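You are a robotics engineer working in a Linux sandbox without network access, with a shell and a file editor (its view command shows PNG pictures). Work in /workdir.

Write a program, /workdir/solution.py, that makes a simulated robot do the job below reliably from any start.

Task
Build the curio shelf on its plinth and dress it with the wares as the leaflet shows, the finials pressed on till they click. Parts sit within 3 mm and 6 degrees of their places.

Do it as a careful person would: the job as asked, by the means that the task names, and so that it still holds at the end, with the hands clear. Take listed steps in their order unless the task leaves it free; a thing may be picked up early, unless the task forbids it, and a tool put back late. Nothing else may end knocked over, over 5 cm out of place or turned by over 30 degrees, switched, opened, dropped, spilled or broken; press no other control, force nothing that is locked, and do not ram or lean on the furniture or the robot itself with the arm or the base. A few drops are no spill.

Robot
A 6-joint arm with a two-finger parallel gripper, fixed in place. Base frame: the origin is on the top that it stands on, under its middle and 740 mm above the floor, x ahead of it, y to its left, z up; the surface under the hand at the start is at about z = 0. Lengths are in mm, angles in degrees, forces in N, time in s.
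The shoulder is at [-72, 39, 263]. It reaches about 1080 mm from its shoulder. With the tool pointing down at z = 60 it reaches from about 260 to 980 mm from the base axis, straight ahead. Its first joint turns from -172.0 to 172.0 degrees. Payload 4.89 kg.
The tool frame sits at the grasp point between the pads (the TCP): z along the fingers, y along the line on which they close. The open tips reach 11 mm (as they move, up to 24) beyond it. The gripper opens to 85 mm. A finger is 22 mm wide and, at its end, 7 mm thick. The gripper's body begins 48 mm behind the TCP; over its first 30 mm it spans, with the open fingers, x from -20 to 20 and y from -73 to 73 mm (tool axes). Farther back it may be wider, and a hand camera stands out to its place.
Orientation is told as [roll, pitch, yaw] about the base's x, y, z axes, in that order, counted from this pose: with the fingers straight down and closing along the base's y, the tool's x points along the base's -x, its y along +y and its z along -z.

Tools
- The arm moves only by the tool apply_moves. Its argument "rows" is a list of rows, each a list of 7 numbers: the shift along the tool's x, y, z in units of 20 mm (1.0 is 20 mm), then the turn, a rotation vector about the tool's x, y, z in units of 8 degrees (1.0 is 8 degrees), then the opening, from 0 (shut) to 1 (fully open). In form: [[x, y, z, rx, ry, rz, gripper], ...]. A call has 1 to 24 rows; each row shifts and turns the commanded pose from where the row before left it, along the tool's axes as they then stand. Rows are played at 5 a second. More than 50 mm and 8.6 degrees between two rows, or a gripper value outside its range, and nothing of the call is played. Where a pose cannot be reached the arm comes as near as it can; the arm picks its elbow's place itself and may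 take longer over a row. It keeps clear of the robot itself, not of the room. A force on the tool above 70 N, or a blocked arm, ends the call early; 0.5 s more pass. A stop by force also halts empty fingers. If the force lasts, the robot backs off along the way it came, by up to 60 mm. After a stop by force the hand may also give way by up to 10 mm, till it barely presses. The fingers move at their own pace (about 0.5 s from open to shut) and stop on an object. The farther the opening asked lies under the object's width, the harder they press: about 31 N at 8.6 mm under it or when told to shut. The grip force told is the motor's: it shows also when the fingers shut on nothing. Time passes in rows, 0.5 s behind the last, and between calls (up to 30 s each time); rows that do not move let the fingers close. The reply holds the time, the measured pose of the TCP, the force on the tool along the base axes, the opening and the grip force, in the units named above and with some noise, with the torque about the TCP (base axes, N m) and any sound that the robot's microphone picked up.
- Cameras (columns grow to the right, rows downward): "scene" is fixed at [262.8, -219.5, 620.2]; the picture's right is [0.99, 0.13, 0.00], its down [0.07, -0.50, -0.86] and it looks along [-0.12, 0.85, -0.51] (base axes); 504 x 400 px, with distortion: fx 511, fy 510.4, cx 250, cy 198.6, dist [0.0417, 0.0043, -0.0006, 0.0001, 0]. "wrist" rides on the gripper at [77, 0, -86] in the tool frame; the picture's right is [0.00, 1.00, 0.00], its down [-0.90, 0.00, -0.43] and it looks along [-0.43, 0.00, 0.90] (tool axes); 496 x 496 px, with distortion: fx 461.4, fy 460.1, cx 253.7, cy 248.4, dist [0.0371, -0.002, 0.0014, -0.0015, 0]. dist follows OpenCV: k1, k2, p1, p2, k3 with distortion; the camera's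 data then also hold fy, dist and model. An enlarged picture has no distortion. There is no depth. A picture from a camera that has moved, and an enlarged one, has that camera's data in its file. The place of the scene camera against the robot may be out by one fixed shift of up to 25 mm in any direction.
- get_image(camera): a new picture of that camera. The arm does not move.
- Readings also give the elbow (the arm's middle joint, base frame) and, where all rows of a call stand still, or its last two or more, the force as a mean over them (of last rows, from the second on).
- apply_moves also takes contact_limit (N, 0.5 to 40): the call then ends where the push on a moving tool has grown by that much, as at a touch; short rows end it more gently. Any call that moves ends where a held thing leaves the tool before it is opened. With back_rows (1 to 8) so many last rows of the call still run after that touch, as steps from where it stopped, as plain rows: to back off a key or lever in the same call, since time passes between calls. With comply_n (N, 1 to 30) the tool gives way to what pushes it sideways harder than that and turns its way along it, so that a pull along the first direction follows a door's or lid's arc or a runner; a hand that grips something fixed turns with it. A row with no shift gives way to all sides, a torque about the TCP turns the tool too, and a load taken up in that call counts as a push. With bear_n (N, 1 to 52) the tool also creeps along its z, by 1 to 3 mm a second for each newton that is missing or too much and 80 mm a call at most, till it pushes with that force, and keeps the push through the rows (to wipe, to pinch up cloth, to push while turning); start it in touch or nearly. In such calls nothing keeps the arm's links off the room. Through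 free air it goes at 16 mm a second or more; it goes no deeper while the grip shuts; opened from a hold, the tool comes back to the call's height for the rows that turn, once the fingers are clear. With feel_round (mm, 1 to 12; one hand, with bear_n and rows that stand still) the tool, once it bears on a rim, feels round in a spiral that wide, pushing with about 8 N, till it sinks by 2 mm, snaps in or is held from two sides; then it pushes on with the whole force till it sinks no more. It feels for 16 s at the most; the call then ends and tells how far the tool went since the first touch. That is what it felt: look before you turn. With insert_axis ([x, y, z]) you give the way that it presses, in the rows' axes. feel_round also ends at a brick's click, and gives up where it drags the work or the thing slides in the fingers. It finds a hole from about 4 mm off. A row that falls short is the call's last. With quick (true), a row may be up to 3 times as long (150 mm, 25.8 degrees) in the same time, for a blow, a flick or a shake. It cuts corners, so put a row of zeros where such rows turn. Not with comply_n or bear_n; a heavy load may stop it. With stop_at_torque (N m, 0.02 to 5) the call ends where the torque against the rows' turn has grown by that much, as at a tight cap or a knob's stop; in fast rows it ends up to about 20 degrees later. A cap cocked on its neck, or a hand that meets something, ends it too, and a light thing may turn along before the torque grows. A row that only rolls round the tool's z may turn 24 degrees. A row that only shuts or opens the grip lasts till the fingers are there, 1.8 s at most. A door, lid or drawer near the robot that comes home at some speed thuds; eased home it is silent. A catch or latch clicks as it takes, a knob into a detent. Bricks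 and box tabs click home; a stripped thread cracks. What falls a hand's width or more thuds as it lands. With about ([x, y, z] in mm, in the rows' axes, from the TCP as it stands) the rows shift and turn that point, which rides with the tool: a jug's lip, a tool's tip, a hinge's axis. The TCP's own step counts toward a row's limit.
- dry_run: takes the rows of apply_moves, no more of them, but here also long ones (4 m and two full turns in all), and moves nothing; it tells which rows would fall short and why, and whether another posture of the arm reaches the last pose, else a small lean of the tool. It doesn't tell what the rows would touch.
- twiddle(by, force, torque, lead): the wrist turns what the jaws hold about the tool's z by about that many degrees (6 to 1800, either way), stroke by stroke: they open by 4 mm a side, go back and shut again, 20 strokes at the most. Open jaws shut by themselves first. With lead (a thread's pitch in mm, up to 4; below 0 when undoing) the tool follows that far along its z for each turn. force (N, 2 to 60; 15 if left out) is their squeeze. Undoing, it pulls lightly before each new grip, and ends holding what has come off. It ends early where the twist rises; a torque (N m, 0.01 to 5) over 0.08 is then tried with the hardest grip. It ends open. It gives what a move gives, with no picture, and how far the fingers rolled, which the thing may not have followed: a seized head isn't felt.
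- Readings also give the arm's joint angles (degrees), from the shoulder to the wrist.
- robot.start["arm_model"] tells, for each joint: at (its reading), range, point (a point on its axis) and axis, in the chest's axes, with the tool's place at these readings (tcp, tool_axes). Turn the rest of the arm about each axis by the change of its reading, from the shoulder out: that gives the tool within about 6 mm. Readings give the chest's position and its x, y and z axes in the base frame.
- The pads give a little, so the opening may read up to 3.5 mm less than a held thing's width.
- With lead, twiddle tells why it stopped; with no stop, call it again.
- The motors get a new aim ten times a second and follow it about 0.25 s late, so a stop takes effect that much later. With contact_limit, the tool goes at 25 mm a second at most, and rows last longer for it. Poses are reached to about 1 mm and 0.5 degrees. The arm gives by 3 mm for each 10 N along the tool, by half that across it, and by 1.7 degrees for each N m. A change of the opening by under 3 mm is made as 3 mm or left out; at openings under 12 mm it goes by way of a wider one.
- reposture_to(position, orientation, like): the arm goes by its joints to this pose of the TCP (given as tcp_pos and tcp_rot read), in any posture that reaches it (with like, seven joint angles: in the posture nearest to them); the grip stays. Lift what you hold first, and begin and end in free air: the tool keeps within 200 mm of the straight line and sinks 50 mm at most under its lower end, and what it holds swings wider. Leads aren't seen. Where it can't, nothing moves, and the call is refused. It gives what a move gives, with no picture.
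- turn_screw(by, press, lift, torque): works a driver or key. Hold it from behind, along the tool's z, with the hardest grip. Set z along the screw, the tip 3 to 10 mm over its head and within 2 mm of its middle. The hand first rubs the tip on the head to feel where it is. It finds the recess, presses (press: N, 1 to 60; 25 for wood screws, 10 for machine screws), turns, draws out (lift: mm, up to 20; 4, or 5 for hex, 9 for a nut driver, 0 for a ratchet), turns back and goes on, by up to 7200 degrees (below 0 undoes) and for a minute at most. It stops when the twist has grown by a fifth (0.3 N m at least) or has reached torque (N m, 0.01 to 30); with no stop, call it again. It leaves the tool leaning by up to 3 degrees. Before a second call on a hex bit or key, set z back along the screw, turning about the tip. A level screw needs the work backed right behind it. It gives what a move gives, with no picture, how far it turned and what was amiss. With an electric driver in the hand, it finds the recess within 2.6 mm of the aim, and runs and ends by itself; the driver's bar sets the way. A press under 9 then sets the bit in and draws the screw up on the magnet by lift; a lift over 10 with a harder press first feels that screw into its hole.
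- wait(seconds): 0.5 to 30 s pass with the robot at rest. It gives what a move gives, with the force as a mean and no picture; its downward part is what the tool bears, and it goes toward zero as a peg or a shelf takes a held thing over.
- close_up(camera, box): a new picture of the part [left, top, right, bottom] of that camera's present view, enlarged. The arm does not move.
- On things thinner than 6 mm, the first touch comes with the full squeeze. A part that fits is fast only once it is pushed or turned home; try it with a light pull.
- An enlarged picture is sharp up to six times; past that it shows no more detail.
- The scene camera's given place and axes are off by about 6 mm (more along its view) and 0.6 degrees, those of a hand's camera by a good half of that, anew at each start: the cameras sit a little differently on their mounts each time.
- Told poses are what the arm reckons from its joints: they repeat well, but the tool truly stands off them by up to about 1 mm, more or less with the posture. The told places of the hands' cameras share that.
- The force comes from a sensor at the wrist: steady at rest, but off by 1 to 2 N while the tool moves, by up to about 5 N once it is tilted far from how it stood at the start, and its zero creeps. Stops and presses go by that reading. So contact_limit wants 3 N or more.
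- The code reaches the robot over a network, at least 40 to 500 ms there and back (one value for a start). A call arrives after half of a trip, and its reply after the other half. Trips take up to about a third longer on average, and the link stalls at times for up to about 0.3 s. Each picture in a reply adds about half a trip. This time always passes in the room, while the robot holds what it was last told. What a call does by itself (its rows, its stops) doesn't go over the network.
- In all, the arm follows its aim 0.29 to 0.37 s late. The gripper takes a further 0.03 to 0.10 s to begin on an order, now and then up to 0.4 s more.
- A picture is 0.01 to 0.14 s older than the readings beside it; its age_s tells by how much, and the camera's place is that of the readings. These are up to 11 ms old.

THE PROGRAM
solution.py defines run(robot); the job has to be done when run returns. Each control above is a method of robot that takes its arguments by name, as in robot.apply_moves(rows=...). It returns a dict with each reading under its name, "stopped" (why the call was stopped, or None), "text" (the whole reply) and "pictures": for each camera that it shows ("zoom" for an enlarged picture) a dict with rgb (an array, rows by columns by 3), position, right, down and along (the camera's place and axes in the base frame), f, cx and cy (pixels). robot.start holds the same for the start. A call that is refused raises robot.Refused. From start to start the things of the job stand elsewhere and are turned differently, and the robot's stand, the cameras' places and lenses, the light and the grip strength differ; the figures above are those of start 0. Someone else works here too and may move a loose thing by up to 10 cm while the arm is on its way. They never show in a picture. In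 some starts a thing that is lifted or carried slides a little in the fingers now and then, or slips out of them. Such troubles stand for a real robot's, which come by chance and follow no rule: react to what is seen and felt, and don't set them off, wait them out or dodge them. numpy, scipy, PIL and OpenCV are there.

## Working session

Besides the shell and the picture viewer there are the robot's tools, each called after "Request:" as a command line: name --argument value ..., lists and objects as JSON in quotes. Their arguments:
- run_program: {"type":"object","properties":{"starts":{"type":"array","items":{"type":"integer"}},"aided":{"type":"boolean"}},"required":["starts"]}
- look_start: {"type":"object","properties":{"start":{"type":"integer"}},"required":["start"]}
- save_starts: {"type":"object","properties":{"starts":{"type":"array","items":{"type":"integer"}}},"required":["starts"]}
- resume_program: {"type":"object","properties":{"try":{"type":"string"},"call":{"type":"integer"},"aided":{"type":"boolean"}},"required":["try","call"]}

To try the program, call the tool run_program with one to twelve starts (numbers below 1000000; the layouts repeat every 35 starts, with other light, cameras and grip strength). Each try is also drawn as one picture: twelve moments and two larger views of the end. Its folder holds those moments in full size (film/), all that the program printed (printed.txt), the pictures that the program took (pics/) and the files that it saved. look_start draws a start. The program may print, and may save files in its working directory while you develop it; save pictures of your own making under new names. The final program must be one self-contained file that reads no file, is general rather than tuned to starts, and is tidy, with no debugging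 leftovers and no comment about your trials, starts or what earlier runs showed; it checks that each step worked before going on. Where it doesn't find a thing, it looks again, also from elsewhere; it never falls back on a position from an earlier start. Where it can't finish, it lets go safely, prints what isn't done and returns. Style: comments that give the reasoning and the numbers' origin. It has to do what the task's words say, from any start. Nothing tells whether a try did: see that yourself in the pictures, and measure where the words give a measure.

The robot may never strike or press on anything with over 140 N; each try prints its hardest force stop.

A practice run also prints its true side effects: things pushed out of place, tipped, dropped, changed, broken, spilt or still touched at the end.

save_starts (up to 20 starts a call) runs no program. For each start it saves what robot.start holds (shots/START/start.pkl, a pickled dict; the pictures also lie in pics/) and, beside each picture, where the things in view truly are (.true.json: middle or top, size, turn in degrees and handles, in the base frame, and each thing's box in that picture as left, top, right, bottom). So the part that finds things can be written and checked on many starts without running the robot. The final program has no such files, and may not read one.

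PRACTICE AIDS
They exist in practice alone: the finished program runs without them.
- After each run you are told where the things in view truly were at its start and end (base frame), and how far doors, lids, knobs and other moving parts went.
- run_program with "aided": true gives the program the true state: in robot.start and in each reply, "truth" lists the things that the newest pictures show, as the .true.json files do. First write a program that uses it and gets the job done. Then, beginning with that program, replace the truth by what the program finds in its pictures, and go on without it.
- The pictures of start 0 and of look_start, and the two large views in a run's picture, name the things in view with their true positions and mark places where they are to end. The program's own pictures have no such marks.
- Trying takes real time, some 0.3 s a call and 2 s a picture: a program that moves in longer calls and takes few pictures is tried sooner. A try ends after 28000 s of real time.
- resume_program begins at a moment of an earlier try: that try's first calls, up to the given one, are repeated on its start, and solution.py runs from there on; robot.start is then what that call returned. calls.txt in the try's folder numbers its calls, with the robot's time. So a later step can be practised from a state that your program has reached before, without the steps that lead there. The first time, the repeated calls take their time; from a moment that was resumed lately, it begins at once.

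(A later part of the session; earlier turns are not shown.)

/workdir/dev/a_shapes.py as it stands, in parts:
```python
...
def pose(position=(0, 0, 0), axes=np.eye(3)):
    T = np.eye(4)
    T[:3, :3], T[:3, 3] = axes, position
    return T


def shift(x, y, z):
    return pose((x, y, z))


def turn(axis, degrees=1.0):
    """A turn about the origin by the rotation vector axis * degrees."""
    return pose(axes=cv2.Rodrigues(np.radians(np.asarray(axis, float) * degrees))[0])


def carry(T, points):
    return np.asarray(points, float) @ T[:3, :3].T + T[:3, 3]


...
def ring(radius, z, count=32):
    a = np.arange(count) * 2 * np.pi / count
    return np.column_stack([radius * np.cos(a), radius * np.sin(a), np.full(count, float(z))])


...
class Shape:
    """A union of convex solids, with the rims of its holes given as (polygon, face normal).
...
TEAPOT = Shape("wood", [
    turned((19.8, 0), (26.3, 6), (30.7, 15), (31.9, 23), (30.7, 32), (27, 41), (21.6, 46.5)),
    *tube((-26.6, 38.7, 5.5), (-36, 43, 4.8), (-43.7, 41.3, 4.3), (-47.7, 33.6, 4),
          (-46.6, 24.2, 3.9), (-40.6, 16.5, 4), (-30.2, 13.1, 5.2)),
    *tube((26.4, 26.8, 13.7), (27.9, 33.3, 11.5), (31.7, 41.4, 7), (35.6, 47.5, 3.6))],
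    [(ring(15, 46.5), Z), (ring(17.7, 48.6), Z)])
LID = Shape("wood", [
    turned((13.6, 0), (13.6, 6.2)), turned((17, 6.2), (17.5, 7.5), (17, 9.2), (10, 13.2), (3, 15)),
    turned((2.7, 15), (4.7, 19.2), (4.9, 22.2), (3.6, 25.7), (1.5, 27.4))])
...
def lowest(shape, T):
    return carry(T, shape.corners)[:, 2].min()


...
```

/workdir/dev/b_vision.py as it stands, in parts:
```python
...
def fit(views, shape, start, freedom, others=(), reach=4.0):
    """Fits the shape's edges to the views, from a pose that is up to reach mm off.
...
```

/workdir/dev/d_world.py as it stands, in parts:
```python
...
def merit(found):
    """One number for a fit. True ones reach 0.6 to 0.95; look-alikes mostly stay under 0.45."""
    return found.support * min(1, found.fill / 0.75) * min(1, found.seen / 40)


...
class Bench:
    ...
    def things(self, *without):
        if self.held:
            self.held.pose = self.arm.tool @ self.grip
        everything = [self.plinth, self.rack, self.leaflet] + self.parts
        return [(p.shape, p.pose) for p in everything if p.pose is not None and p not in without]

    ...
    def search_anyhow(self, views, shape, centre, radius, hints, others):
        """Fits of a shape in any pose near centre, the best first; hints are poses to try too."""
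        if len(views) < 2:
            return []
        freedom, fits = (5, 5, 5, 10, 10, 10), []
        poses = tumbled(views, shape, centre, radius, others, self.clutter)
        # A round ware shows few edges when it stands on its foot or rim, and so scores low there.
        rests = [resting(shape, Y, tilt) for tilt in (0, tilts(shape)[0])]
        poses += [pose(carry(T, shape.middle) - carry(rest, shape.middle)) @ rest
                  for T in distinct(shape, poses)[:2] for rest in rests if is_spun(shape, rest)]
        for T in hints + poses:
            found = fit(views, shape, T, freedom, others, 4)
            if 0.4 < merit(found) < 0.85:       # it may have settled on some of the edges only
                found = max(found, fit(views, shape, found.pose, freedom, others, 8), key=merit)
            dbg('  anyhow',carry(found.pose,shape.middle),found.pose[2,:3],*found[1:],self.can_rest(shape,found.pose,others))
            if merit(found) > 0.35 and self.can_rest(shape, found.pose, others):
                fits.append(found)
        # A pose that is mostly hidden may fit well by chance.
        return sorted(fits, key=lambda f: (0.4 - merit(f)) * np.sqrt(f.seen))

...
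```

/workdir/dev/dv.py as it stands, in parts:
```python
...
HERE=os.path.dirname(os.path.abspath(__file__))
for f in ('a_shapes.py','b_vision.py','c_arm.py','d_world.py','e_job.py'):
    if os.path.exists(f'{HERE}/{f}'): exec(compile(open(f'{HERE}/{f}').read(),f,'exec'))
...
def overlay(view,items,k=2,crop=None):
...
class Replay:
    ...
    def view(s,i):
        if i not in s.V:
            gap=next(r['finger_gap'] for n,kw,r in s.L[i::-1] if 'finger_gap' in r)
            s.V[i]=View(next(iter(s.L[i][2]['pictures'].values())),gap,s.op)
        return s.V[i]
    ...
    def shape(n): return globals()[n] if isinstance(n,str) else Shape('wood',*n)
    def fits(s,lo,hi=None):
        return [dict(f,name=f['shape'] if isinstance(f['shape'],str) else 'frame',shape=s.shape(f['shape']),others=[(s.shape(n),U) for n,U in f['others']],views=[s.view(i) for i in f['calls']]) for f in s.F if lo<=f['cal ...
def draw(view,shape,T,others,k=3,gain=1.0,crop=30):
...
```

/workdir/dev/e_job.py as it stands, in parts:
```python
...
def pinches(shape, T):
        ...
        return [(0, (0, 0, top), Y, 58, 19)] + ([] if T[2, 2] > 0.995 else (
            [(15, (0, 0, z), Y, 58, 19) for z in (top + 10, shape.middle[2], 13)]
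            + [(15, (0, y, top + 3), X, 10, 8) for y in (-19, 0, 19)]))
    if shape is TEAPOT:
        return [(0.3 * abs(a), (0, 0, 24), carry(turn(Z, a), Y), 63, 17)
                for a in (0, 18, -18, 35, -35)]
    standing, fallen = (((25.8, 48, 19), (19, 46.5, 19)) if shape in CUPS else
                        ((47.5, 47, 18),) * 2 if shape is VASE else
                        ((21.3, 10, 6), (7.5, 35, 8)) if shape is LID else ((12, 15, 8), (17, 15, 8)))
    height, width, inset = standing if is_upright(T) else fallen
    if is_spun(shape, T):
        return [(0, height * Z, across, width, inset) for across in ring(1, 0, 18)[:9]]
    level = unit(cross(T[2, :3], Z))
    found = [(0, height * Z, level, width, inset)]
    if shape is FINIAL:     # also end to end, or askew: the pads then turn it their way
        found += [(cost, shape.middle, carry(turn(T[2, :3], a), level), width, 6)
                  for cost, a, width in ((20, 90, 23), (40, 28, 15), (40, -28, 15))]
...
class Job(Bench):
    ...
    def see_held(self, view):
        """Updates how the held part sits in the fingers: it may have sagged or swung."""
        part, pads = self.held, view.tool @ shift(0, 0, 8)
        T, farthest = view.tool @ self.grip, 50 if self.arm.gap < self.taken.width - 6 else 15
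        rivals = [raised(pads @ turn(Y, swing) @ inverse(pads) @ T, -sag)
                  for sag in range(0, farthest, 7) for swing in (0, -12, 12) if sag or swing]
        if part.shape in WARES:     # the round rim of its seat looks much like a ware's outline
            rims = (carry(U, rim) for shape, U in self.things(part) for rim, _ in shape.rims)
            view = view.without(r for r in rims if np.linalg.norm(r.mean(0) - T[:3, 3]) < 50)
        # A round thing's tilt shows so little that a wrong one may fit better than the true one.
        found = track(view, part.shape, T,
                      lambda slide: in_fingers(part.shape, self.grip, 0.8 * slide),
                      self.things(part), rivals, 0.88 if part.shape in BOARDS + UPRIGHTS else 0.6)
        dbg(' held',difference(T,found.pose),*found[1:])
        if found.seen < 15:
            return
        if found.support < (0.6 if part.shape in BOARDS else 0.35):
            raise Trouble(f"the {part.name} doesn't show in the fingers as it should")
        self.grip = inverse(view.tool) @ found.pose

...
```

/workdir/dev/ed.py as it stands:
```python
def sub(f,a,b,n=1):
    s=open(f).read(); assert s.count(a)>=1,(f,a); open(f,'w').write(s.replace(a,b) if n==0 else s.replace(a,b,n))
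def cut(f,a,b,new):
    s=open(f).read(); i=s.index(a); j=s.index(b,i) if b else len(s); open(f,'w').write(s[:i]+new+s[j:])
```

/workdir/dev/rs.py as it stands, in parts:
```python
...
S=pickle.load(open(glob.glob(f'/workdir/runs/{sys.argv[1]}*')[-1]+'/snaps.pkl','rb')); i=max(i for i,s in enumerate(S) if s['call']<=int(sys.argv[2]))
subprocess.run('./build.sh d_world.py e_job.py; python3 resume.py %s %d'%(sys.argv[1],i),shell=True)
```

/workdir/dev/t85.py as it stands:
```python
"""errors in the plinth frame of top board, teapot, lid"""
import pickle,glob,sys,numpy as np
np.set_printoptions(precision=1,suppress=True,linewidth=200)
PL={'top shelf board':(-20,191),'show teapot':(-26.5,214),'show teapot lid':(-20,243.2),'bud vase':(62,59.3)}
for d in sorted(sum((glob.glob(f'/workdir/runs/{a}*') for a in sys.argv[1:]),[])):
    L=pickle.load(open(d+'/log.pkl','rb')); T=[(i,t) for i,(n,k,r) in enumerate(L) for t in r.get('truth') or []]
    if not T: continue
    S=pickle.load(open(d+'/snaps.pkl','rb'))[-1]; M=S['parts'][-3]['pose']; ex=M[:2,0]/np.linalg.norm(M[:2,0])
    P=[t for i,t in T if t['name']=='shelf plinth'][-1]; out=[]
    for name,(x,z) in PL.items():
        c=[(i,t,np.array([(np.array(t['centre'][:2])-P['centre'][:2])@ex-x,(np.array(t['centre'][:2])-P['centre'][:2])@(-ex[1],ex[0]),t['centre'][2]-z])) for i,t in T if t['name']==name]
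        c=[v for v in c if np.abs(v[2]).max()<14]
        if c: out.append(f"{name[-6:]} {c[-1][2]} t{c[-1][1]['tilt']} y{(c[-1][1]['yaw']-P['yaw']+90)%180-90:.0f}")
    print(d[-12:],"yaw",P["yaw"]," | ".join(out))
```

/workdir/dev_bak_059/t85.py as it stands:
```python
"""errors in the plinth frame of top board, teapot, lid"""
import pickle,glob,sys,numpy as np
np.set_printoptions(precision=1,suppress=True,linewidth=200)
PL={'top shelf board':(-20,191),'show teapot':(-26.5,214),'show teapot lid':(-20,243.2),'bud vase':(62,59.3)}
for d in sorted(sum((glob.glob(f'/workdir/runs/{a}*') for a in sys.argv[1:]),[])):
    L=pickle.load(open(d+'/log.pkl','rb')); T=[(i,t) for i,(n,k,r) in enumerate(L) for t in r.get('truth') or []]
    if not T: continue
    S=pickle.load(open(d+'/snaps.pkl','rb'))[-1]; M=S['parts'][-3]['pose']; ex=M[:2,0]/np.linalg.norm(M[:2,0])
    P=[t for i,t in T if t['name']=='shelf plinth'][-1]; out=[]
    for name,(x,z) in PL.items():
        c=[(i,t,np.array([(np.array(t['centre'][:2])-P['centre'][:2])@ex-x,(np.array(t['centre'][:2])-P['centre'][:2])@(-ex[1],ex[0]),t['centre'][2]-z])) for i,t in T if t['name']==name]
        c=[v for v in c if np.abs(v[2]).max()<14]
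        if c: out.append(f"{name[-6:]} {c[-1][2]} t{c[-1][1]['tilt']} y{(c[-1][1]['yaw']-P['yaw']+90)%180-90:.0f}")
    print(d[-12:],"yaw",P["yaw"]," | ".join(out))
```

View /workdir/v/a.png

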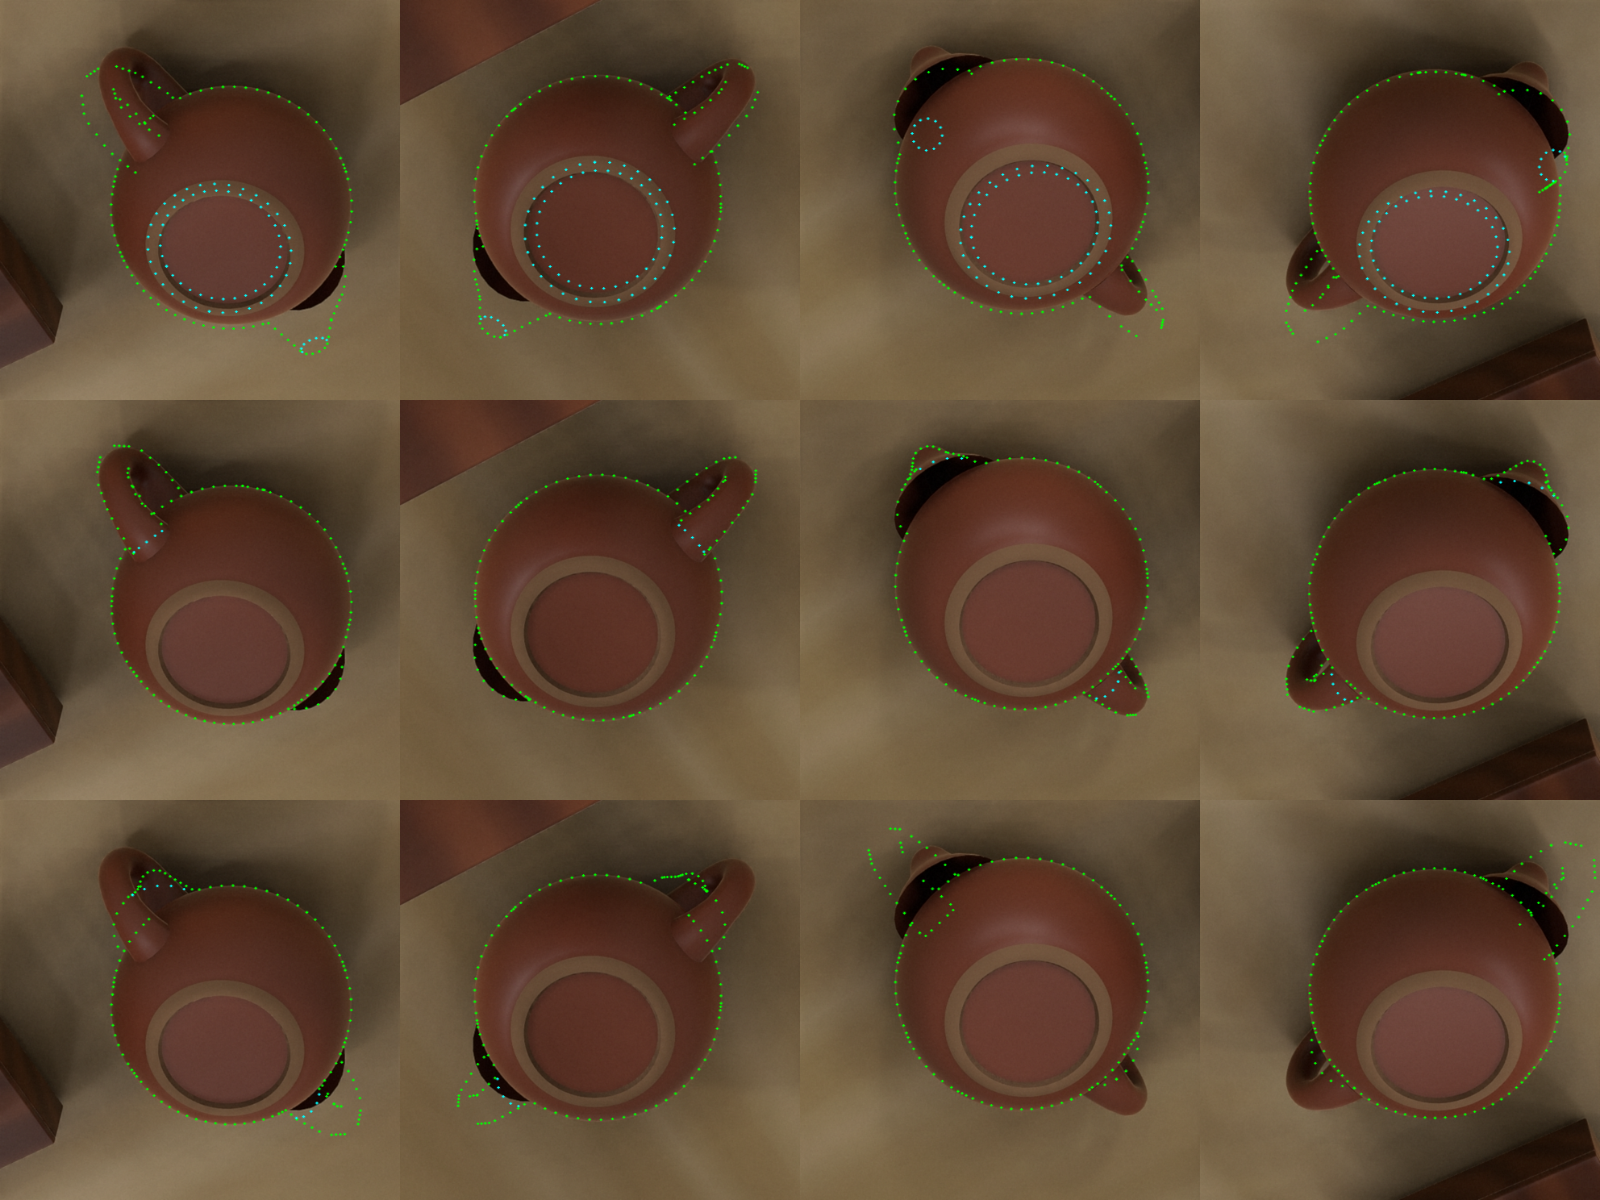

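```bash
cd /workdir/dev; cat > t93.py <<'E'
from dv import *
R=Replay('060_start152')
V=[R.view(i) for i in (730,733,736,739)]
T=R.fits(754)[0]['T']; others=R.fits(754)[0]['others']
belly=pose((0,0,23))
U=T@belly@turn(X,180)@inverse(belly)
g=fit(V,TEAPOT,U,(5,5,5,10,10,10),others,4)
best=[]
for ro in (19.3,19.6,19.9,20.2):
  for ri in (16,16.4,16.8):
    S=Shape('wood',TEAPOT.solids,TEAPOT.rims+[(ring(ro,0),-Z),(ring(ri,0),-Z)])
    h=fit(V,S,g.pose,(5,5,5,10,10,10),others,2)
    print(ro,ri,'%.3f'%merit(h),h.seen,h.pose[2,:3],lowest(S,h.pose)); best.append((merit(h),S,h))
m,S,h=max(best,key=lambda b:b[0])
cv2.imwrite('../v/a.png',np.hstack([cv2.resize(overlay(v,[(S,h.pose)],1),(400,400)) for v in V]))
E
OMP_NUM_THREADS=1 python3 t93.py
```

```text
19.3 16 0.866 2007.4988565114215 [ 0.03 -0.09 -1.  ] -0.3347697978968327
19.3 16.4 0.855 2017.9311971197935 [ 0.03 -0.08 -1.  ] 0.016875890485991363
19.3 16.8 0.831 2024.06840505403 [ 0.04 -0.08 -1.  ] -0.35754657061227846
19.6 16 0.908 2009.204305233896 [ 0.03 -0.09 -1.  ] -0.3414983477849489
19.6 16.4 0.892 2025.099867777819 [ 0.03 -0.08 -1.  ] -0.27326894894331133
19.6 16.8 0.867 2035.9828041330336 [ 0.03 -0.08 -1.  ] -0.2839436572152252
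19.9 16 0.918 2016.2906860568853 [ 0.02 -0.09 -1.  ] -0.39918957196224625
19.9 16.4 0.893 2025.7032985659362 [ 0.02 -0.09 -1.  ] -0.22863993388228465
19.9 16.8 0.864 2035.175323970652 [ 0.02 -0.09 -1.  ] -0.25260731774808676
20.2 16 0.865 2028.952847853434 [ 0.03 -0.09 -1.  ] -0.3843190513488963
20.2 16.4 0.812 2032.710620879529 [ 0.02 -0.09 -1.  ] 0.1606944983309333
20.2 16.8 0.795 2047.8427571527632 [ 0.03 -0.09 -1.  ] -0.12434488986304615
```

View /workdir/v/a.png

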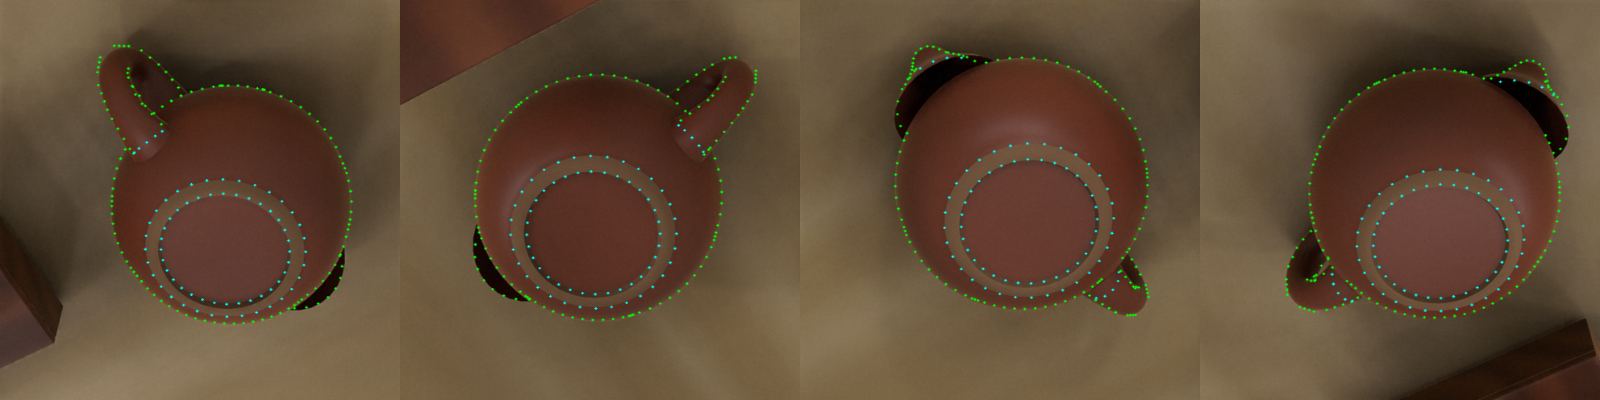

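```bash
cd /workdir/dev; python3 - <<'E'
from ed import *
sub('a_shapes.py',"    [(ring(15, 46.5), Z), (ring(17.7, 48.6), Z)])","    [(ring(15, 46.5), Z), (ring(17.7, 48.6), Z), (ring(19.8, 0), -Z), (ring(15.9, 0), -Z)])")
sub('e_job.py',"((21.3, 10, 6), (7.5, 35, 8)) if shape is LID else ((12, 15, 8), (17, 15, 8)))","((21.3, 12, 6), (7.5, 35, 8)) if shape is LID else\n                        ((12, 15, 8), (17, 15, 8)))")
sub('e_job.py',"            rims = (carry(U, rim) for shape, U in self.things(part) for rim, _ in shape.rims)\n","            rims = (carry(U, rim) for shape, U in self.things(part)\n                    for rim, normal in shape.rims if normal[2] > 0)\n")
sub('d_world.py',"""        for T in hints + poses:
            found = fit(views, shape, T, freedom, others, 4)""","""        # The teapot's belly has the same outline whichever way up it lies.
        belly = shift(0, 0, TEAPOT.middle[2])
        poses += [T @ belly @ turn(axis, 180) @ inverse(belly)
                  for T in poses[:2] for axis in (X, Y, Z) if shape is TEAPOT]
        for T in hints + poses:
            found = fit(views, shape, T, freedom, others, 4)""")
E
cat rs.py; python3 rs.py 060_start152 715
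```

```text
"""rs.py RUN CALL : build, to resume from the last snapshot at or before CALL"""
import sys,pickle,glob,os,subprocess
S=pickle.load(open(glob.glob(f'/workdir/runs/{sys.argv[1]}*')[-1]+'/snaps.pkl','rb')); i=max(i for i,s in enumerate(S) if s['call']<=int(sys.argv[2]))
subprocess.run('./build.sh d_world.py e_job.py; python3 resume.py %s %d'%(sys.argv[1],i),shell=True)
/workdir/runs/060_start152 715 15
```

Request:
resume_program --try "060_start152" --call 715 --aided true

```text
start 152: the program ran to its end; ended at 1512 s after 134 calls; force stops 0; side effects: none; picture: runs/061_start152/film.png
truly, at the start (base frame, mm): shelf plinth middle [254.0, -613.0, 11.0], turned -96.0 degrees; medium upright middle [404.0, -309.0, 48.0], turned -78.0 degrees; medium upright middle [417.0, -371.0, 48.0], turned -78.0 degrees; tallest upright middle [391.0, -246.0, 73.0], turned -78.0 degrees; short upright middle [424.0, -403.0, 38.0], turned -78.0 degrees; tall upright middle [398.0, -277.0, 63.0], turned -78.0 degrees; short upright middle [411.0, -340.0, 38.0], turned -78.0 degrees; short shelf board middle [511.0, -863.0, 5.0], turned 7.0 degrees; top shelf board middle [379.0, -593.0, 9.0], turned -102.0 degrees; show cup middle [191.0, -411.0, 14.0], turned -99.0 degrees; bud vase middle [239.0, -330.0, 40.0], turned 2.0 degrees; show teapot middle [99.0, -679.0, 25.0], turned -32.0 degrees; show teapot lid middle [69.0, -774.0, 14.0], turned -27.0 degrees; brass finial middle [462.0, -532.0, 8.0], turned 90.0 degrees; upright holder middle [407.0, -324.0, 9.0], turned -78.0 degrees; curio shelf leaflet middle [585.0, -555.0, 135.0], turned -89.0 degrees
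truly, at the end (base frame, mm): shelf plinth middle [254.0, -613.0, 11.0], turned -96.0 degrees; medium upright middle [267.0, -494.0, 52.0], turned 84.0 degrees; medium upright middle [255.0, -613.0, 52.0], turned -96.0 degrees; tallest upright middle [242.0, -732.0, 77.0], turned -96.0 degrees; short upright middle [250.0, -664.0, 162.0], turned -96.0 degrees; tall upright middle [265.0, -522.0, 137.0], turned -96.0 degrees; short upright middle [252.0, -637.0, 112.0], turned -96.0 degrees; long shelf board middle [260.0, -565.0, 87.0], turned -96.0 degrees; short shelf board middle [247.0, -685.0, 137.0], turned -96.0 degrees; top shelf board middle [257.0, -593.0, 191.0], turned -96.0 degrees; show cup middle [260.0, -555.0, 33.0], turned -24.0 degrees; show cup middle [259.0, -569.0, 103.0], turned 56.0 degrees; show teapot middle [258.0, -586.0, 214.0], turned -97.0 degrees; show teapot lid middle [257.0, -592.0, 243.0], turned -22.0 degrees; brass finial middle [266.0, -503.0, 204.0], turned 8.0 degrees; brass finial middle [247.0, -682.0, 204.0], turned 149.0 degrees
The shelf is built and dressed.
calls 135 real 106 cpu 28
```

```bash
cd /workdir/dev; grep -v "feel\|check" ../runs/061_start152/trace.txt | cut -c1-170 | head -80; python3 t85.py 061
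```

```text
[13] near teapot [ 100.97 -678.34  203.2 ] 4
[13]   anyhow [ 214.09 -820.41   22.54] [ 0.03 -0.1  -0.99] 0.87 0.9999373 1888.19 True
[13]   anyhow [ 202.21 -820.35   22.68] [-0.    0.11 -0.99] 0.74 0.98546827 1917.41 True
[13]   anyhow [ 202.1  -821.72   22.86] [-0.03  0.11 -0.99] 0.76 0.9872868 1936.32 True
[13]   anyhow [ 203.3  -817.43   22.45] [ 0.05  0.1  -0.99] 0.72 0.97976744 1918.25 True
[13]   anyhow [ 206.51 -815.26   22.2 ] [ 0.09  0.05 -0.99] 0.72 0.9802466 1947.61 True
[13]   anyhow [ 208.19 -814.17   22.7 ] [ 0.07  0.02 -1.  ] 0.73 0.97939676 1967.50 True
[13]   anyhow [ 205.61 -815.16   22.55] [ 0.07  0.06 -1.  ] 0.75 0.9798639 1929.68 True
[13]   anyhow [ 211.58 -814.65   26.79] [-0.04  0.01  1.  ] 0.52 0.97908854 1841.95 True
[13]   anyhow [ 212.16 -806.04   31.71] [-0.24 -0.19  0.95] 0.37 0.9195098 1866.88 True
[13]   anyhow [ 201.64 -807.87   43.59] [-0.79  0.49 -0.36] 0.35 0.97504616 1418.12 True
[13]   anyhow [ 214.63 -820.42   23.23] [0.07 0.07 0.99] 0.75 0.99586535 1740.07 True
[13]   anyhow [ 202.53 -820.73   24.32] [-0.06 -0.07  1.  ] 0.70 0.98517364 1810.73 True
[13]   anyhow [ 202.11 -821.72   22.86] [-0.03  0.11 -0.99] 0.76 0.98728454 1936.34 True
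[13]   anyhow [ 202.57 -820.51   24.3 ] [-0.05 -0.08  1.  ] 0.69 0.98519945 1801.41 True
[13]   anyhow [ 214.73 -820.87   23.53] [0.05 0.07 1.  ] 0.73 0.99529505 1743.86 True
[13]   anyhow [ 213.98 -821.28   22.65] [ 0.02 -0.11 -0.99] 0.79 0.9976154 1884.64 True
[25] close teapot [ 214.09 -820.41   22.54] 4
[25]   anyhow [ 214.44 -819.32   23.18] [ 0.02 -0.09 -1.  ] 0.92 0.98285997 2019.66 True
[25]   anyhow [ 210.89 -820.44   22.68] [ 0.01 -0.08 -1.  ] 0.15 0.9551725 1991.35 True
[25]   anyhow [ 214.43 -819.31   23.18] [ 0.03 -0.09 -1.  ] 0.92 0.98307985 2011.57 True
[25]   anyhow [ 202.66 -820.4    23.44] [-0.02  0.09 -1.  ] 0.79 0.9691758 1993.00 True
[25]   anyhow [ 214.75 -819.51   24.6 ] [0.09 0.11 0.99] 0.60 0.9720461 1914.48 True
[25]   anyhow [ 202.85 -821.15   25.16] [ 0.04 -0.13  0.99] 0.56 0.97010046 1905.89 True
[25]   anyhow [ 202.7 -820.8   23.5] [-0.02  0.09 -1.  ] 0.79 0.96484363 2001.21 True
[25]   anyhow [ 202.68 -820.04   25.1 ] [ 0.07 -0.06  1.  ] 0.57 0.96327245 1874.72 True
[25]   anyhow [ 214.38 -819.65   25.48] [-0.01  0.01  1.  ] 0.60 0.9720517 1892.40 True
[25]   anyhow [ 214.42 -819.3    23.16] [ 0.03 -0.09 -1.  ] 0.91 0.9830087 2014.06 True
[25] FOUND teapot [ 214.44 -819.32   23.18] [ 0.02 -0.09 -1.  ] 0.92
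[25] == teapot put_aside [ 208.9  -817.76   48.42] [ 258.88 -323.62   43.22] [18. 40. 60.] [  7. 140.  99.]
[29]  refit teapot [ 0.63  0.65  0.62 -0.01 -0.07  0.16] 0.95 0.9934266 470.32
[32]  refit teapot [-0.02  0.43  0.15 -0.01 -0.09 -0.55] 0.93 0.9798177 402.26
[32]  at grip [ 0.14  0.33 -1.05 -0.51 -0.05  0.02]
[33]  gap 62.50 63 [-0.02 -1.94 -0.22]
[35]  held [-0.51 -0.04 -0.36 -0.17  0.11 -0.43] 0.85 0.9724893 341.40
[39]  held [-0.97  0.18 -1.04 -0.23 -0.71 -4.92] 0.78 0.98079157 346.72
[40]  aside [ 0.71  1.01  0.55 -0.21 -0.28  0.  ] [ 0.6 -0.6  0.4]
[54] near teapot [ 236.87 -336.33   43.43] 4
[54]   anyhow [ 278.08 -316.12   24.2 ] [-0.02  0.    1.  ] 0.82 0.9696914 1919.21 True
[54]   anyhow [ 279.68 -305.58   21.13] [-0.02 -0.05 -1.  ] 0.52 0.9353052 2016.85 False
[54]   anyhow [ 273.68 -310.92   25.25] [-0.09 -0.07  0.99] 0.48 0.9453702 1902.50 True
[54]   anyhow [ 260.87 -502.57   36.3 ] [0.56 0.53 0.63] 0.29 0.999607 673.57 False
[54]   anyhow [ 273.87 -501.62   39.96] [-0.76  0.63  0.15] 0.33 1.0 530.10 False
[54]   anyhow [ 256.46 -501.72   28.07] [ 0.6  -0.48  0.64] 0.29 1.0 834.10 False
[54]   anyhow [ 251.48 -499.22   32.42] [ 0.68 -0.73 -0.02] 0.31 0.9927232 750.68 False
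[54]   anyhow [ 254.95 -492.07   40.71] [-0.85  0.45 -0.27] 0.27 0.98407084 1095.03 False
[54]   anyhow [ 253.63 -495.55   35.7 ] [-0.8   0.59 -0.1 ] 0.26 0.99075264 817.79 False
[54]   anyhow [ 262.51 -497.6    28.05] [0.14 0.09 0.99] 0.31 0.95533913 655.00 False
[54]   anyhow [ 278.36 -316.18   22.34] [-0.05 -0.01 -1.  ] 0.69 0.9771436 2019.32 False
[54]   anyhow [ 285.33 -306.37   21.69] [ 0.05  0.   -1.  ] 0.62 0.96562845 2036.75 True
[54]   anyhow [ 285.04 -306.55   23.91] [0.02 0.   1.  ] 0.66 0.95993364 1927.03 True
[54]   anyhow [ 279.45 -304.61   24.09] [-0.05  0.03  1.  ] 0.56 0.9476604 1911.91 True
[54]   anyhow [ 283.77 -316.21   23.58] [ 0.03 -0.02  1.  ] 0.56 0.934452 1912.56 True
[54]   anyhow [ 283.03 -316.93   20.94] [ 0.03  0.05 -1.  ] 0.52 0.95635897 2024.88 True
[66] close teapot [ 278.08 -316.12   24.2 ] 4
[66]   anyhow [ 278.03 -315.79   25.02] [-0.01 -0.    1.  ] 0.92 0.9904323 1909.82 True
[66]   anyhow [ 278.61 -313.75   23.42] [0.07 0.03 1.  ] 0.17 0.9625488 1915.38 True
[66]   anyhow [ 278.03 -315.77   25.05] [-0.01 -0.    1.  ] 0.92 0.99033594 1909.81 True
[66]   anyhow [ 276.9  -300.07   31.87] [-0.3  -0.1   0.95] 0.31 0.9289588 1887.73 True
[66]   anyhow [ 280.94 -296.39   34.54] [-0.57  0.18  0.81] 0.28 0.9056211 1791.92 True
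[66]   anyhow [ 280.37 -329.73   37.29] [-0.65  0.26  0.71] 0.25 0.84458786 1811.71 True
[66]   anyhow [ 269.25 -300.3    32.02] [-0.4  -0.47 -0.79] 0.23 0.879386 1942.39 True
[66]   anyhow [ 264.14 -301.09   33.97] [ 0.11 -0.93 -0.34] 0.12 0.8289591 1682.89 True
[66]   anyhow [ 277.6  -315.58   23.09] [-0.04  0.01 -1.  ] 0.56 0.98456895 2025.34 True
[66]   anyhow [ 284.53 -305.98   22.95] [ 0.01 -0.04 -1.  ] 0.54 0.97446203 2015.32 True
[66]   anyhow [ 284.83 -306.05   24.82] [0.01 0.   1.  ] 0.76 0.9762898 1906.46 True
[66]   anyhow [ 274.24 -299.16   31.99] [-0.3   0.21 -0.93] 0.27 0.9054202 1942.48 True
[66]   anyhow [ 277.09 -309.9    27.38] [ 0.32 -0.14 -0.94] 0.26 0.8816808 1950.99 False
[66]   anyhow [ 279.76 -310.88   28.63] [0.29 0.11 0.95] 0.31 0.9091003 1883.22 True
[66] FOUND teapot [ 278.03 -315.79   25.02] [-0.01 -0.    1.  ] 0.92
[66] == teapot put_home [ 281.51 -310.96    0.  ] [ 257.55 -591.95  189.49] [  -0.   90. -129.] [-0. 90. 12.]
[70]  refit teapot [ 0.26 -0.33  0.38 -0.    0.06  0.05] 0.90 0.9928599 453.22
[73]  refit teapot [ 0.07  0.07  0.58 -0.03  0.01  0.02] 0.91 0.92635536 296.96
[73]  at grip [-0.48  0.26  0.09  0.16 -0.27 -0.2 ]
[74]  gap 62.50 63 [ 0.34 -0.9   0.79]
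[76]  held [ 0.42 -0.27  0.46 -0.04  0.13 -0.04] 0.92 0.9304145 229.11
[80]  held [-0.11  0.12 -0.19  0.1  -0.29  0.49] 0.92 0.9804597 218.76
[80]  shelf [-0.36 -0.22 -0.11  0.   -0.   -0.06] 0.99 1.0 269.20
[80]  bearer [-0.29 -0.1  -0.14  0.   -0.01  0.03] 0.99 1.0 268.93
[80]  miss [ 0.11 -0.57 16.54  0.1  -0.29  0.62]
061_start152 yaw -96.0  board [-0.2  0.8  0. ] t0 y0 | teapot [-0.8  1.1  0. ] t0 y-1 | ot lid [-1.2  0.7 -0.2] t0 y74 | d vase [-0.7  0.6 -0.3] t0 y-77
```

```bash
cd /workdir/dev; grep -n -B12 -A14 "TROUBLE" ../runs/060_start158/trace.txt | grep -v "feel" | cut -c1-170 | head -150
```

```text
31-[99]  refit left finial [-0.59  1.88 -0.33 -1.86 -0.01 -0.  ] 0.97 0.9940046 73.18
32-[99] == left medium upright put_home [ 409.92 -295.47   18.  ] [  26.6  -456.58   21.79] [23. 84. 13.] [ -4. 114. -99.]
33-[102]  refit left medium upright [ 0.2  -0.37 -0.13  0.01 -0.11  0.29] 1.00 0.9998527 206.99
34-[105]  refit left medium upright [ 0.09  0.25 -0.2  -0.03  0.09 -0.02] 0.96 0.96455026 316.48
35-[105]  at grip [ 0.43 -0.23 -0.35  0.11 -0.08 -0.07]
36-[106]  gap 58.10 58 [-0.83  0.37  0.3 ]
37-[108]  held [-0.16  0.3   0.18 -0.18  0.15  0.14] 0.94 0.9911959 291.11
38-[111]  held [-0.12 -0.08  0.2   0.01  0.01 -0.08] 0.93 1.0 290.94
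39-[111]  shelf [ 0.93  0.62  0.05 -0.    0.   -0.  ] 0.58 0.9943067 388.25
40-[111]  miss [-1.69  0.58 15.82  0.09 -0.2  -0.11]
41-[113]  held [-0.08 -0.06  0.23 -0.07  0.02 -0.03] 0.90 1.0 290.18
42-[113]  shelf [ 0.01  0.31  0.01 -0.    0.    0.02] 0.51 0.9820884 325.12
43:[113] TROUBLE the shelf isn't where it was 
44-[126] SHELF [-0.68 -0.5   0.19 -0.01 -0.01  0.09] 0.87 0.9972171 5006.96
45-[127]  held [ 0.06  0.14  0.21  0.12 -0.16  0.2 ] 0.93 1.0 290.00
46-[130]  held [-0.8  -0.17 -4.8  -0.08  0.69  0.05] 0.95 0.996739 295.20
47-[130]  miss [-0.78  0.09 27.12 -0.25  0.63 -0.17]
48-[132]  held [-0.08 -0.04 -0.1  -0.05  0.11 -0.06] 0.92 0.94350064 296.38
49-[132]  miss [-0.35 -0.16 -0.99 -0.18 -0.05 -0.22]
52-[144]  down 1.22 [ 0.    0.35 -1.32  0.21  0.23 -0.1 ] [-0.37  0.98  3.32] 11
53-[147]  refit left medium upright [ 0.65  0.36 -0.03 -0.02  0.08  0.27] 0.98 0.99739474 295.42
54-[147] == left medium upright put_home [ 410.41 -296.31   17.64] [  26.85 -456.65   22.01] [23. 85. 12.] [ -4. 114. -99.]
55-[150]  refit left medium upright [-0.   -0.06 -0.    0.   -0.01 -0.09] 0.99 0.9999105 207.33
56-[153]  refit left medium upright [-0.2   0.22 -0.17 -0.03  0.07 -0.05] 0.98 0.9703372 312.04
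57-[153]  at grip [-0.16 -0.18 -1.38 -0.08  0.14  0.03]
58-[154]  gap 58.10 58 [-0.9   0.18  0.34]
59-[156]  held [ 0.24  0.13  0.23 -0.08  0.    0.07] 0.98 0.9849576 290.35
60-[159]  held [-0.02 -0.04  0.15 -0.   -0.1  -0.03] 0.95 1.0 290.16
61-[159]  shelf [ 0.21  0.69 -0.12 -0.   -0.   -0.05] 0.64 1.0 422.24
62-[159]  miss [ 0.65 -0.92 16.22 -0.05 -0.39 -0.04]
63-[161]  held [-0.08 -0.08  0.18  0.03  0.06  0.03] 0.94 1.0 290.16
64-[161]  shelf [ 0.21  0.06 -0.06 -0.   -0.   -0.02] 0.53 1.0 334.02
65:[161] TROUBLE the shelf isn't where it was 
66-[174] SHELF [-0.1  -0.7   0.27 -0.01 -0.01  0.03] 0.86 0.99714506 5023.65
67-[175]  held [ 13.2    0.04  -2.59  -0.01 -13.34   0.1 ] 0.84 1.0 163.97
68-[178]  held [ 0.12  0.02  0.01 -0.    0.67  0.21] 0.85 1.0 165.18
69-[178]  miss [ 0.54 -0.28 31.86 -0.05  0.53 -0.16]
70-[180]  held [ 0.03  0.02 -0.02  0.01  0.01  0.01] 0.81 1.0 165.22
71-[180]  miss [ 0.01 -0.22 -0.58  0.05  0.08 -0.12]
77-[191]  down 8.43 [ 4.83 -0.38 -6.92 -0.1   0.19  0.1 ] [-0.22 -0.38  3.63] 9
78-[193]  held [-0.01  0.04  0.   -0.    0.01  0.  ] 0.74 1.0 165.22
79-[193]  miss [ 0.01  0.18  4.62  0.05  0.13 -0.12]
--
320-[528]  miss [ 0.32  0.11 16.56  0.17 -0.42  0.  ]
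321-[530]  held [-0.1   0.17 -0.13  0.12 -0.02 -0.  ] 0.83 0.86673146 144.93
322-[530]  shelf [ 0.23 -0.27 -0.03  0.    0.01  0.01] 0.72 1.0 781.70
323-[530]  bearer [-0.16 -0.14 -0.47  0.01  0.02 -0.04] 0.97 0.9943504 421.51
324-[530]  miss [ 0.34  0.27 -0.56 -0.02 -0.07  0.  ]
326-[537]  down 0.82 [-0.11 -0.17 -0.82  0.03 -0.09 -0.01] [0.03 0.3  2.58] 6
327-[540]  shelf [-0.29  0.22  0.26 -0.02  0.01 -0.05] 0.79 0.9924378 1185.14
328-[540]  bearer [ 0.03 -0.09 -0.16  0.01  0.02 -0.02] 0.93 0.9999184 543.72
329-[540]  placed [-0.16  0.01  0.32  0.13  0.12  0.  ] 0.82 0.92763084 308.73
330-[540] == lower short upright put_home [ 418.55 -326.29   18.  ] [ 170.52 -458.14   91.78] [-0. 90. 16.] [ 0. 90. 88.]
331-[543]  refit lower short upright [ 2.02 -0.14 -0.08 -0.01 -0.09  0.32] 0.39 0.94944 311.53
332:[543] TROUBLE the lower short upright isn't where it was 
333-[556] near lower short upright [ 418.96 -328.24   37.92] 4
334-[556]   check plinth 1.72 0.94 0.99649906 1440.08
335-[556]   anyhow [ 420.01 -332.32   38.65] [-0.25 -0.    0.97] 0.82 0.9895711 1281.30 True
336-[556]   anyhow [ 419.98 -324.48   44.71] [ 0.04 -0.06  1.  ] 0.39 0.731949 1269.07 True
337-[556]   anyhow [ 419.96 -332.21   38.76] [-0.26 -0.    0.97] 0.81 0.9899981 1256.01 True
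338-[556]   anyhow [ 419.7  -331.42   29.21] [-0.11  0.01  0.99] 0.43 0.9617977 903.46 False
339-[556]   anyhow [ 359.13 -497.93   37.32] [0.24 0.02 0.97] 0.36 0.9656922 1213.14 True
340-[556]   anyhow [ 359.61 -486.03   29.49] [-0.28  0.09  0.95] 0.33 0.9409541 1111.36 True
341-[556]   anyhow [ 358.75 -483.1    26.49] [0.24 0.17 0.96] 0.33 0.97306836 1025.73 True
342-[556]   anyhow [ 358.88 -495.56   31.  ] [-0.25 -0.34  0.91] 0.35 0.96624434 1063.36 True
343-[556]   anyhow [ 370.58 -489.66    5.57] [-1.   -0.02 -0.  ] 0.44 1.0 1189.21 False
344-[556]   anyhow [ 368.88 -489.95    4.35] [ 1.   -0.    0.06] 0.57 1.0 522.45 False
345-[556]   anyhow [ 360.01 -475.59   35.83] [0.24 0.33 0.91] 0.37 0.91786796 1174.32 True
346-[556]   anyhow [ 383.19 -488.26   32.27] [ 0.13 -0.51  0.85] 0.35 0.9414911 1217.94 True
--
436-[691]  placed [ 0.4  -0.23  0.75  0.27  0.37 -0.  ] 0.87 0.98926854 309.70
437-[694]  refit top board [-0.31 -0.92 -0.2   0.04 -0.17  0.26] 0.94 0.9663419 1131.22
438-[694]  refit left finial [-0.01  2.48 -0.15  2.69  0.03  0.  ] 0.83 0.99252814 111.08
439-[694]   check plinth 0.94 1.00 0.9903656 155.23
440-[694] == top board put_home [ 368.93 -562.63   -0.39] [ 126.65 -457.55  181.1 ] [ 0. 90. 17.] [-0. 90. 83.]
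441-[697]  refit top board [-0.15  0.14  0.14  0.02  0.01 -0.02] 0.89 0.9708317 725.61
442-[700]  refit top board [-0.03 -0.31 -0.04  0.01  0.14  0.02] 0.97 0.9675954 458.25
443-[700]  at grip [ 0.33  0.3   0.24 -0.39  0.25 -0.03]
444-[701]  gap 58.10 58 [-0.71  0.61  0.68]
445-[703]  held [-0.07 -0.73  0.3  -0.11  0.07  0.08] 0.95 0.96468765 397.86
446-[705] stop stopped in row 16: the held thing left the tool; the commanded pose is now the measured on [ 190.73 -467.85  250.82] [-0.3  0.2  0.4] 0.00
447-[706] DROP top board stopped in row 16: the held thing left the tool; the commanded pose is now the measured one 0.00 [ 190.57 -468.63  229.91]
448:[706] TROUBLE the top board slipped out of the fingers 
449-[719] near top board [ 190.59 -468.61  238.91] 4
450-[719]   check plinth 1.60 0.78 0.9990889 2909.73
451-[719]   check left medium upright 0.86 0.73 1.0 297.90
452-[719]   check middle medium upright 0.47 0.87 1.0 268.20
453-[719]   check tallest upright 1.77 0.75 1.0 687.26
454-[719]   check red cup 1.33 0.87 0.78473574 191.79
455-[719]   check vase 1.58 0.77 0.7014472 153.84
456-[719]   check long board 1.02 0.86 0.9557042 2247.35
457-[719]   check tall upright 0.91 0.82 0.9689749 1893.90
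458-[719]   check white cup 0.82 0.94 0.9737543 1270.86
459-[719]   check lower short upright 1.02 0.68 1.0 294.79
460-[719]   check short board 1.65 0.86 0.9676042 2421.70
461-[719]   check upper short upright 1.95 0.79 0.9945315 1283.58
462-[719]   check blue cup 2.84 0.90 0.9273305 1165.37
--
573-[868]  refit right finial [ 0.09 -0.73  0.53  1.84  0.    0.  ] 0.97 1.0 76.55
574-[868]  refit teapot [-1.19  1.17 -0.09 -0.01 -0.03  0.22] 0.86 0.9890667 420.38
575-[868]  refit lid [ 0.35  0.48  0.02 -0.01  0.   -0.01] 0.79 1.0 143.33
576-[868] == right finial put_aside [ 173.82 -927.01    7.38] [ 246.1  -685.18    0.  ] [-31.  70. -30.] [18. 38. 67.]
577-[871]  refit right finial [ 0.42 -0.52  0.95 -0.32 -0.   -0.  ] 0.96 0.9476095 81.43
578-[874]  refit right finial [-0.02 -0.25  0.34 -0.23  0.    0.  ] 0.80 0.9291527 78.44
579-[874]  at grip [-0.7   0.14  0.55  0.08  0.    0.11]
580-[875]  gap 14.70 15 [-0.03 -0.28  1.26]
581-[877]  held [-0.22 -0.17 -0.16 -0.02  0.15 -0.05] 0.66 0.88281006 34.65
582-[881]  held [-0.23 -0.35 -0.07 -0.05  0.18 -0.1 ] 1.00 0.85866493 34.65
583-[882] stop stopped in row 7: the held thing left the tool; the commanded pose is now the measured one [ 226.53 -684.65   44.82] [-0.4 -0.4  1.8] 0.00
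584-[883] DROP right finial stopped in row 7: the held thing left the tool; the commanded pose is now the measured one 0.00 [ 246.18 -685.09   21.51]
585:[883] TROUBLE the right finial slipped out of the fingers 
586-[896] near right finial [ 246.17 -685.08   33.01] 4
587-[896]   check plinth 2.15 0.90 0.9555656 1915.06
588-[896]   check middle medium upright 2.53 0.90 0.9986961 363.12
589-[896]   check tallest upright 1.73 0.82 0.95770186 624.22
590-[896]   check vase 0.35 0.70 0.8166043 307.54
591-[896]   check lower short upright 1.03 0.86 0.9912979 173.71
592-[896]   check short board 1.98 0.82 0.99426156 374.38
593-[896]   check upper short upright 1.28 0.86 0.9520566 46.69
594-[896]   check blue cup 1.24 0.93 0.94360447 91.51
595-[896]   check teapot 1.27 0.78 0.9915847 1741.02
596-[896]   anyhow [ 268.29 -687.89    8.22] [ 0.92  0.4  -0.01] 0.89 0.99985355 361.68 True
597-[896]   anyhow [ 271.53 -689.25    3.54] [-0.18 -0.02  0.98] 0.64 0.93310905 313.46 False
598-[896]   anyhow [ 271.82 -687.58    4.06] [-0.04 -0.18  0.98] 0.60 0.92719024 311.86 False
599-[896]   anyhow [ 272.13 -696.45   10.32] [-0.96 -0.06  0.26] 0.45 0.5539683 354.32 True
```

```bash
cd /workdir/dev; cat > t94.py <<'E'
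from dv import *
R=Replay(sys.argv[1]); ims=[]
for c in map(int,sys.argv[2].split(',')):
    f=[f for f in R.fits(c) if f['name']=='frame'][-1]
    im=cv2.resize(draw(f['views'][0],f['shape'],f['T'],f['others'],k=2,gain=1.3,crop=500),(700,700),interpolation=cv2.INTER_AREA); ims.append(im)
cv2.imwrite('../v/a.png',np.hstack(ims))
E
OMP_NUM_THREADS=1 python3 t94.py 060_start158 111,113; sed -n 77,125p ../runs/060_start158/trace.txt | cut -c1-150; cat ../runs/0{55,56,57,58,59,60}_*/trace.txt | grep " shelf \[" | awk '{print $(NF-2), $NF}' | awk '$2>150{b=int($1*20)/20; h[b]++} END{for(k in h) print k,h[k]}' | sort -n
```

```text
[191]  down 8.43 [ 4.83 -0.38 -6.92 -0.1   0.19  0.1 ] [-0.22 -0.38  3.63] 9
[193]  held [-0.01  0.04  0.   -0.    0.01  0.  ] 0.74 1.0 165.22
[193]  miss [ 0.01  0.18  4.62  0.05  0.13 -0.12]
[195]  held [ 0.01  0.02 -0.01  0.01 -0.02 -0.01] 0.81 1.0 165.22
[195]  miss [ 0.08  0.22  0.52  0.06  0.1  -0.12]
[201]   feel 8.43 [ 5.34 -0.04 -6.53] [ 2.76 -0.35 -2.85]
[202]   feel 8.43 [ 5.34 -0.04 -6.53] [ 2.66 -0.3  -2.92]
[203]   feel 8.43 [ 5.34 -0.04 -6.53] [ 2.57 -0.27 -2.95]
[204]   feel 8.43 [ 5.34 -0.04 -6.53] [ 2.52 -0.31 -2.92]
[205]   feel 8.43 [ 5.26 -0.06 -6.59] [ 2.51 -0.29 -2.98]
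[206]  down 8.43 [ 5.26 -0.06 -6.59 -0.11  0.19  0.11] [-0.32  0.13  3.91] 9
[208]  held [ 0.    0.02 -0.    0.01  0.   -0.04] 0.78 1.0 164.62
[208]  miss [-0.76  0.26  4.61  0.06  0.1  -0.16]
[210]  held [ 0.01  0.03  0.02 -0.01 -0.01 -0.  ] 0.77 1.0 165.21
[210]  miss [-0.14 -0.2   0.34 -0.36 -0.48 -0.18]
[215]   feel 8.75 [ 5.32  0.31 -6.94] [ 1.26  0.18 -2.03]
[216]   feel 8.65 [ 5.18  0.28 -6.92] [ 2.55  0.15 -3.14]
[217]   feel 8.65 [ 5.16  0.37 -6.94] [ 2.49  0.17 -3.22]
[218]   feel 8.65 [ 5.08  0.35 -7.  ] [ 2.47  0.15 -3.23]
[219]   feel 8.65 [ 5.08  0.35 -7.  ] [ 2.45  0.15 -3.25]
[220]  down 8.65 [ 5.08  0.35 -7.    0.23  0.28 -0.33] [0.18 0.02 4.08] 8
[222]  held [ 0.   -0.04  0.    0.    0.03  0.03] 0.77 1.0 165.23
[222]  miss [1.66 0.66 5.23 0.05 0.14 0.36]
[224]  held [ 0.01 -0.05 -0.05  0.01 -0.03 -0.02] 0.78 1.0 165.22
[224]  miss [-0.25  0.12 -0.42  0.05  0.1  -0.16]
[230]   feel 8.39 [ 5.09 -0.31 -6.67] [ 3.24  0.14 -5.03]
[231]   feel 8.49 [ 5.42 -0.42 -6.55] [ 2.43  0.2  -2.78]
[232]   feel 8.49 [ 5.42 -0.42 -6.55] [ 2.49  0.23 -2.61]
[233]   feel 8.49 [ 5.42 -0.42 -6.55] [ 2.45  0.23 -2.59]
[234]   feel 8.49 [ 5.42 -0.42 -6.55] [ 2.45  0.16 -2.64]
[235]  down 8.49 [ 5.42 -0.42 -6.55 -0.17 -0.12  0.04] [0.06 0.45 3.6 ] 9
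[237]  held [ 0.    0.01 -0.02  0.01  0.01 -0.01] 0.76 1.0 165.22
[237]  miss [-2.28 -0.29  4.53  0.15 -0.22 -0.17]
[239]  held [-0.    0.02 -0.02  0.   -0.   -0.01] 0.80 1.0 165.22
[239]  miss [-0.32  0.12 -0.69  0.16 -0.22 -0.19]
[244]   feel 8.67 [ 4.97  0.05 -7.1 ] [ 0.61  0.13 -1.13]
[245]   feel 8.57 [ 4.74  0.09 -7.15] [ 2.52  0.05 -3.19]
[246]   feel 8.57 [ 4.74  0.09 -7.15] [ 2.46  0.06 -3.22]
[247]   feel 8.57 [ 4.74  0.09 -7.15] [ 2.42  0.06 -3.25]
[248]   feel 8.57 [ 4.74  0.09 -7.15] [ 2.33  0.04 -3.26]
[249]   feel 8.57 [ 4.66  0.07 -7.21] [ 2.28  0.   -3.29]
[250]  down 8.57 [ 4.66  0.07 -7.21 -0.19 -0.11  0.05] [ 0.02 -0.08  3.99] 9
[252]  held [ 0.01  0.05  0.02 -0.02  0.   -0.01] 0.70 1.0 165.22
[252]  miss [-0.44  2.19  5.44  0.14 -0.22 -0.2 ]
[254]  held [ 0.18 -0.04 -7.21  0.02 -0.15  0.03] 0.85 0.9998114 170.03
[254]  miss [-0.52 -0.02 -7.08 -0.06  0.15  0.31]
[265]   feel 1.26 [ 0.79  1.02 -0.98] [ 1.37 -0.14 -2.32]
[265]  down 1.26 [ 0.79  1.02 -0.98  0.26  0.24 -0.28] [-0.05 -0.33  2.68] 10
[268]  refit left medium upright [-0.28  0.05 -0.12  0.    0.28 -0.19] 0.25 0.9723101 316.59
0.5 2
0.55 4
0.6 8
0.65 11
0.7 47
0.75 92
0.8 165
0.85 331
0.9 683
0.95 978
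1 218
```

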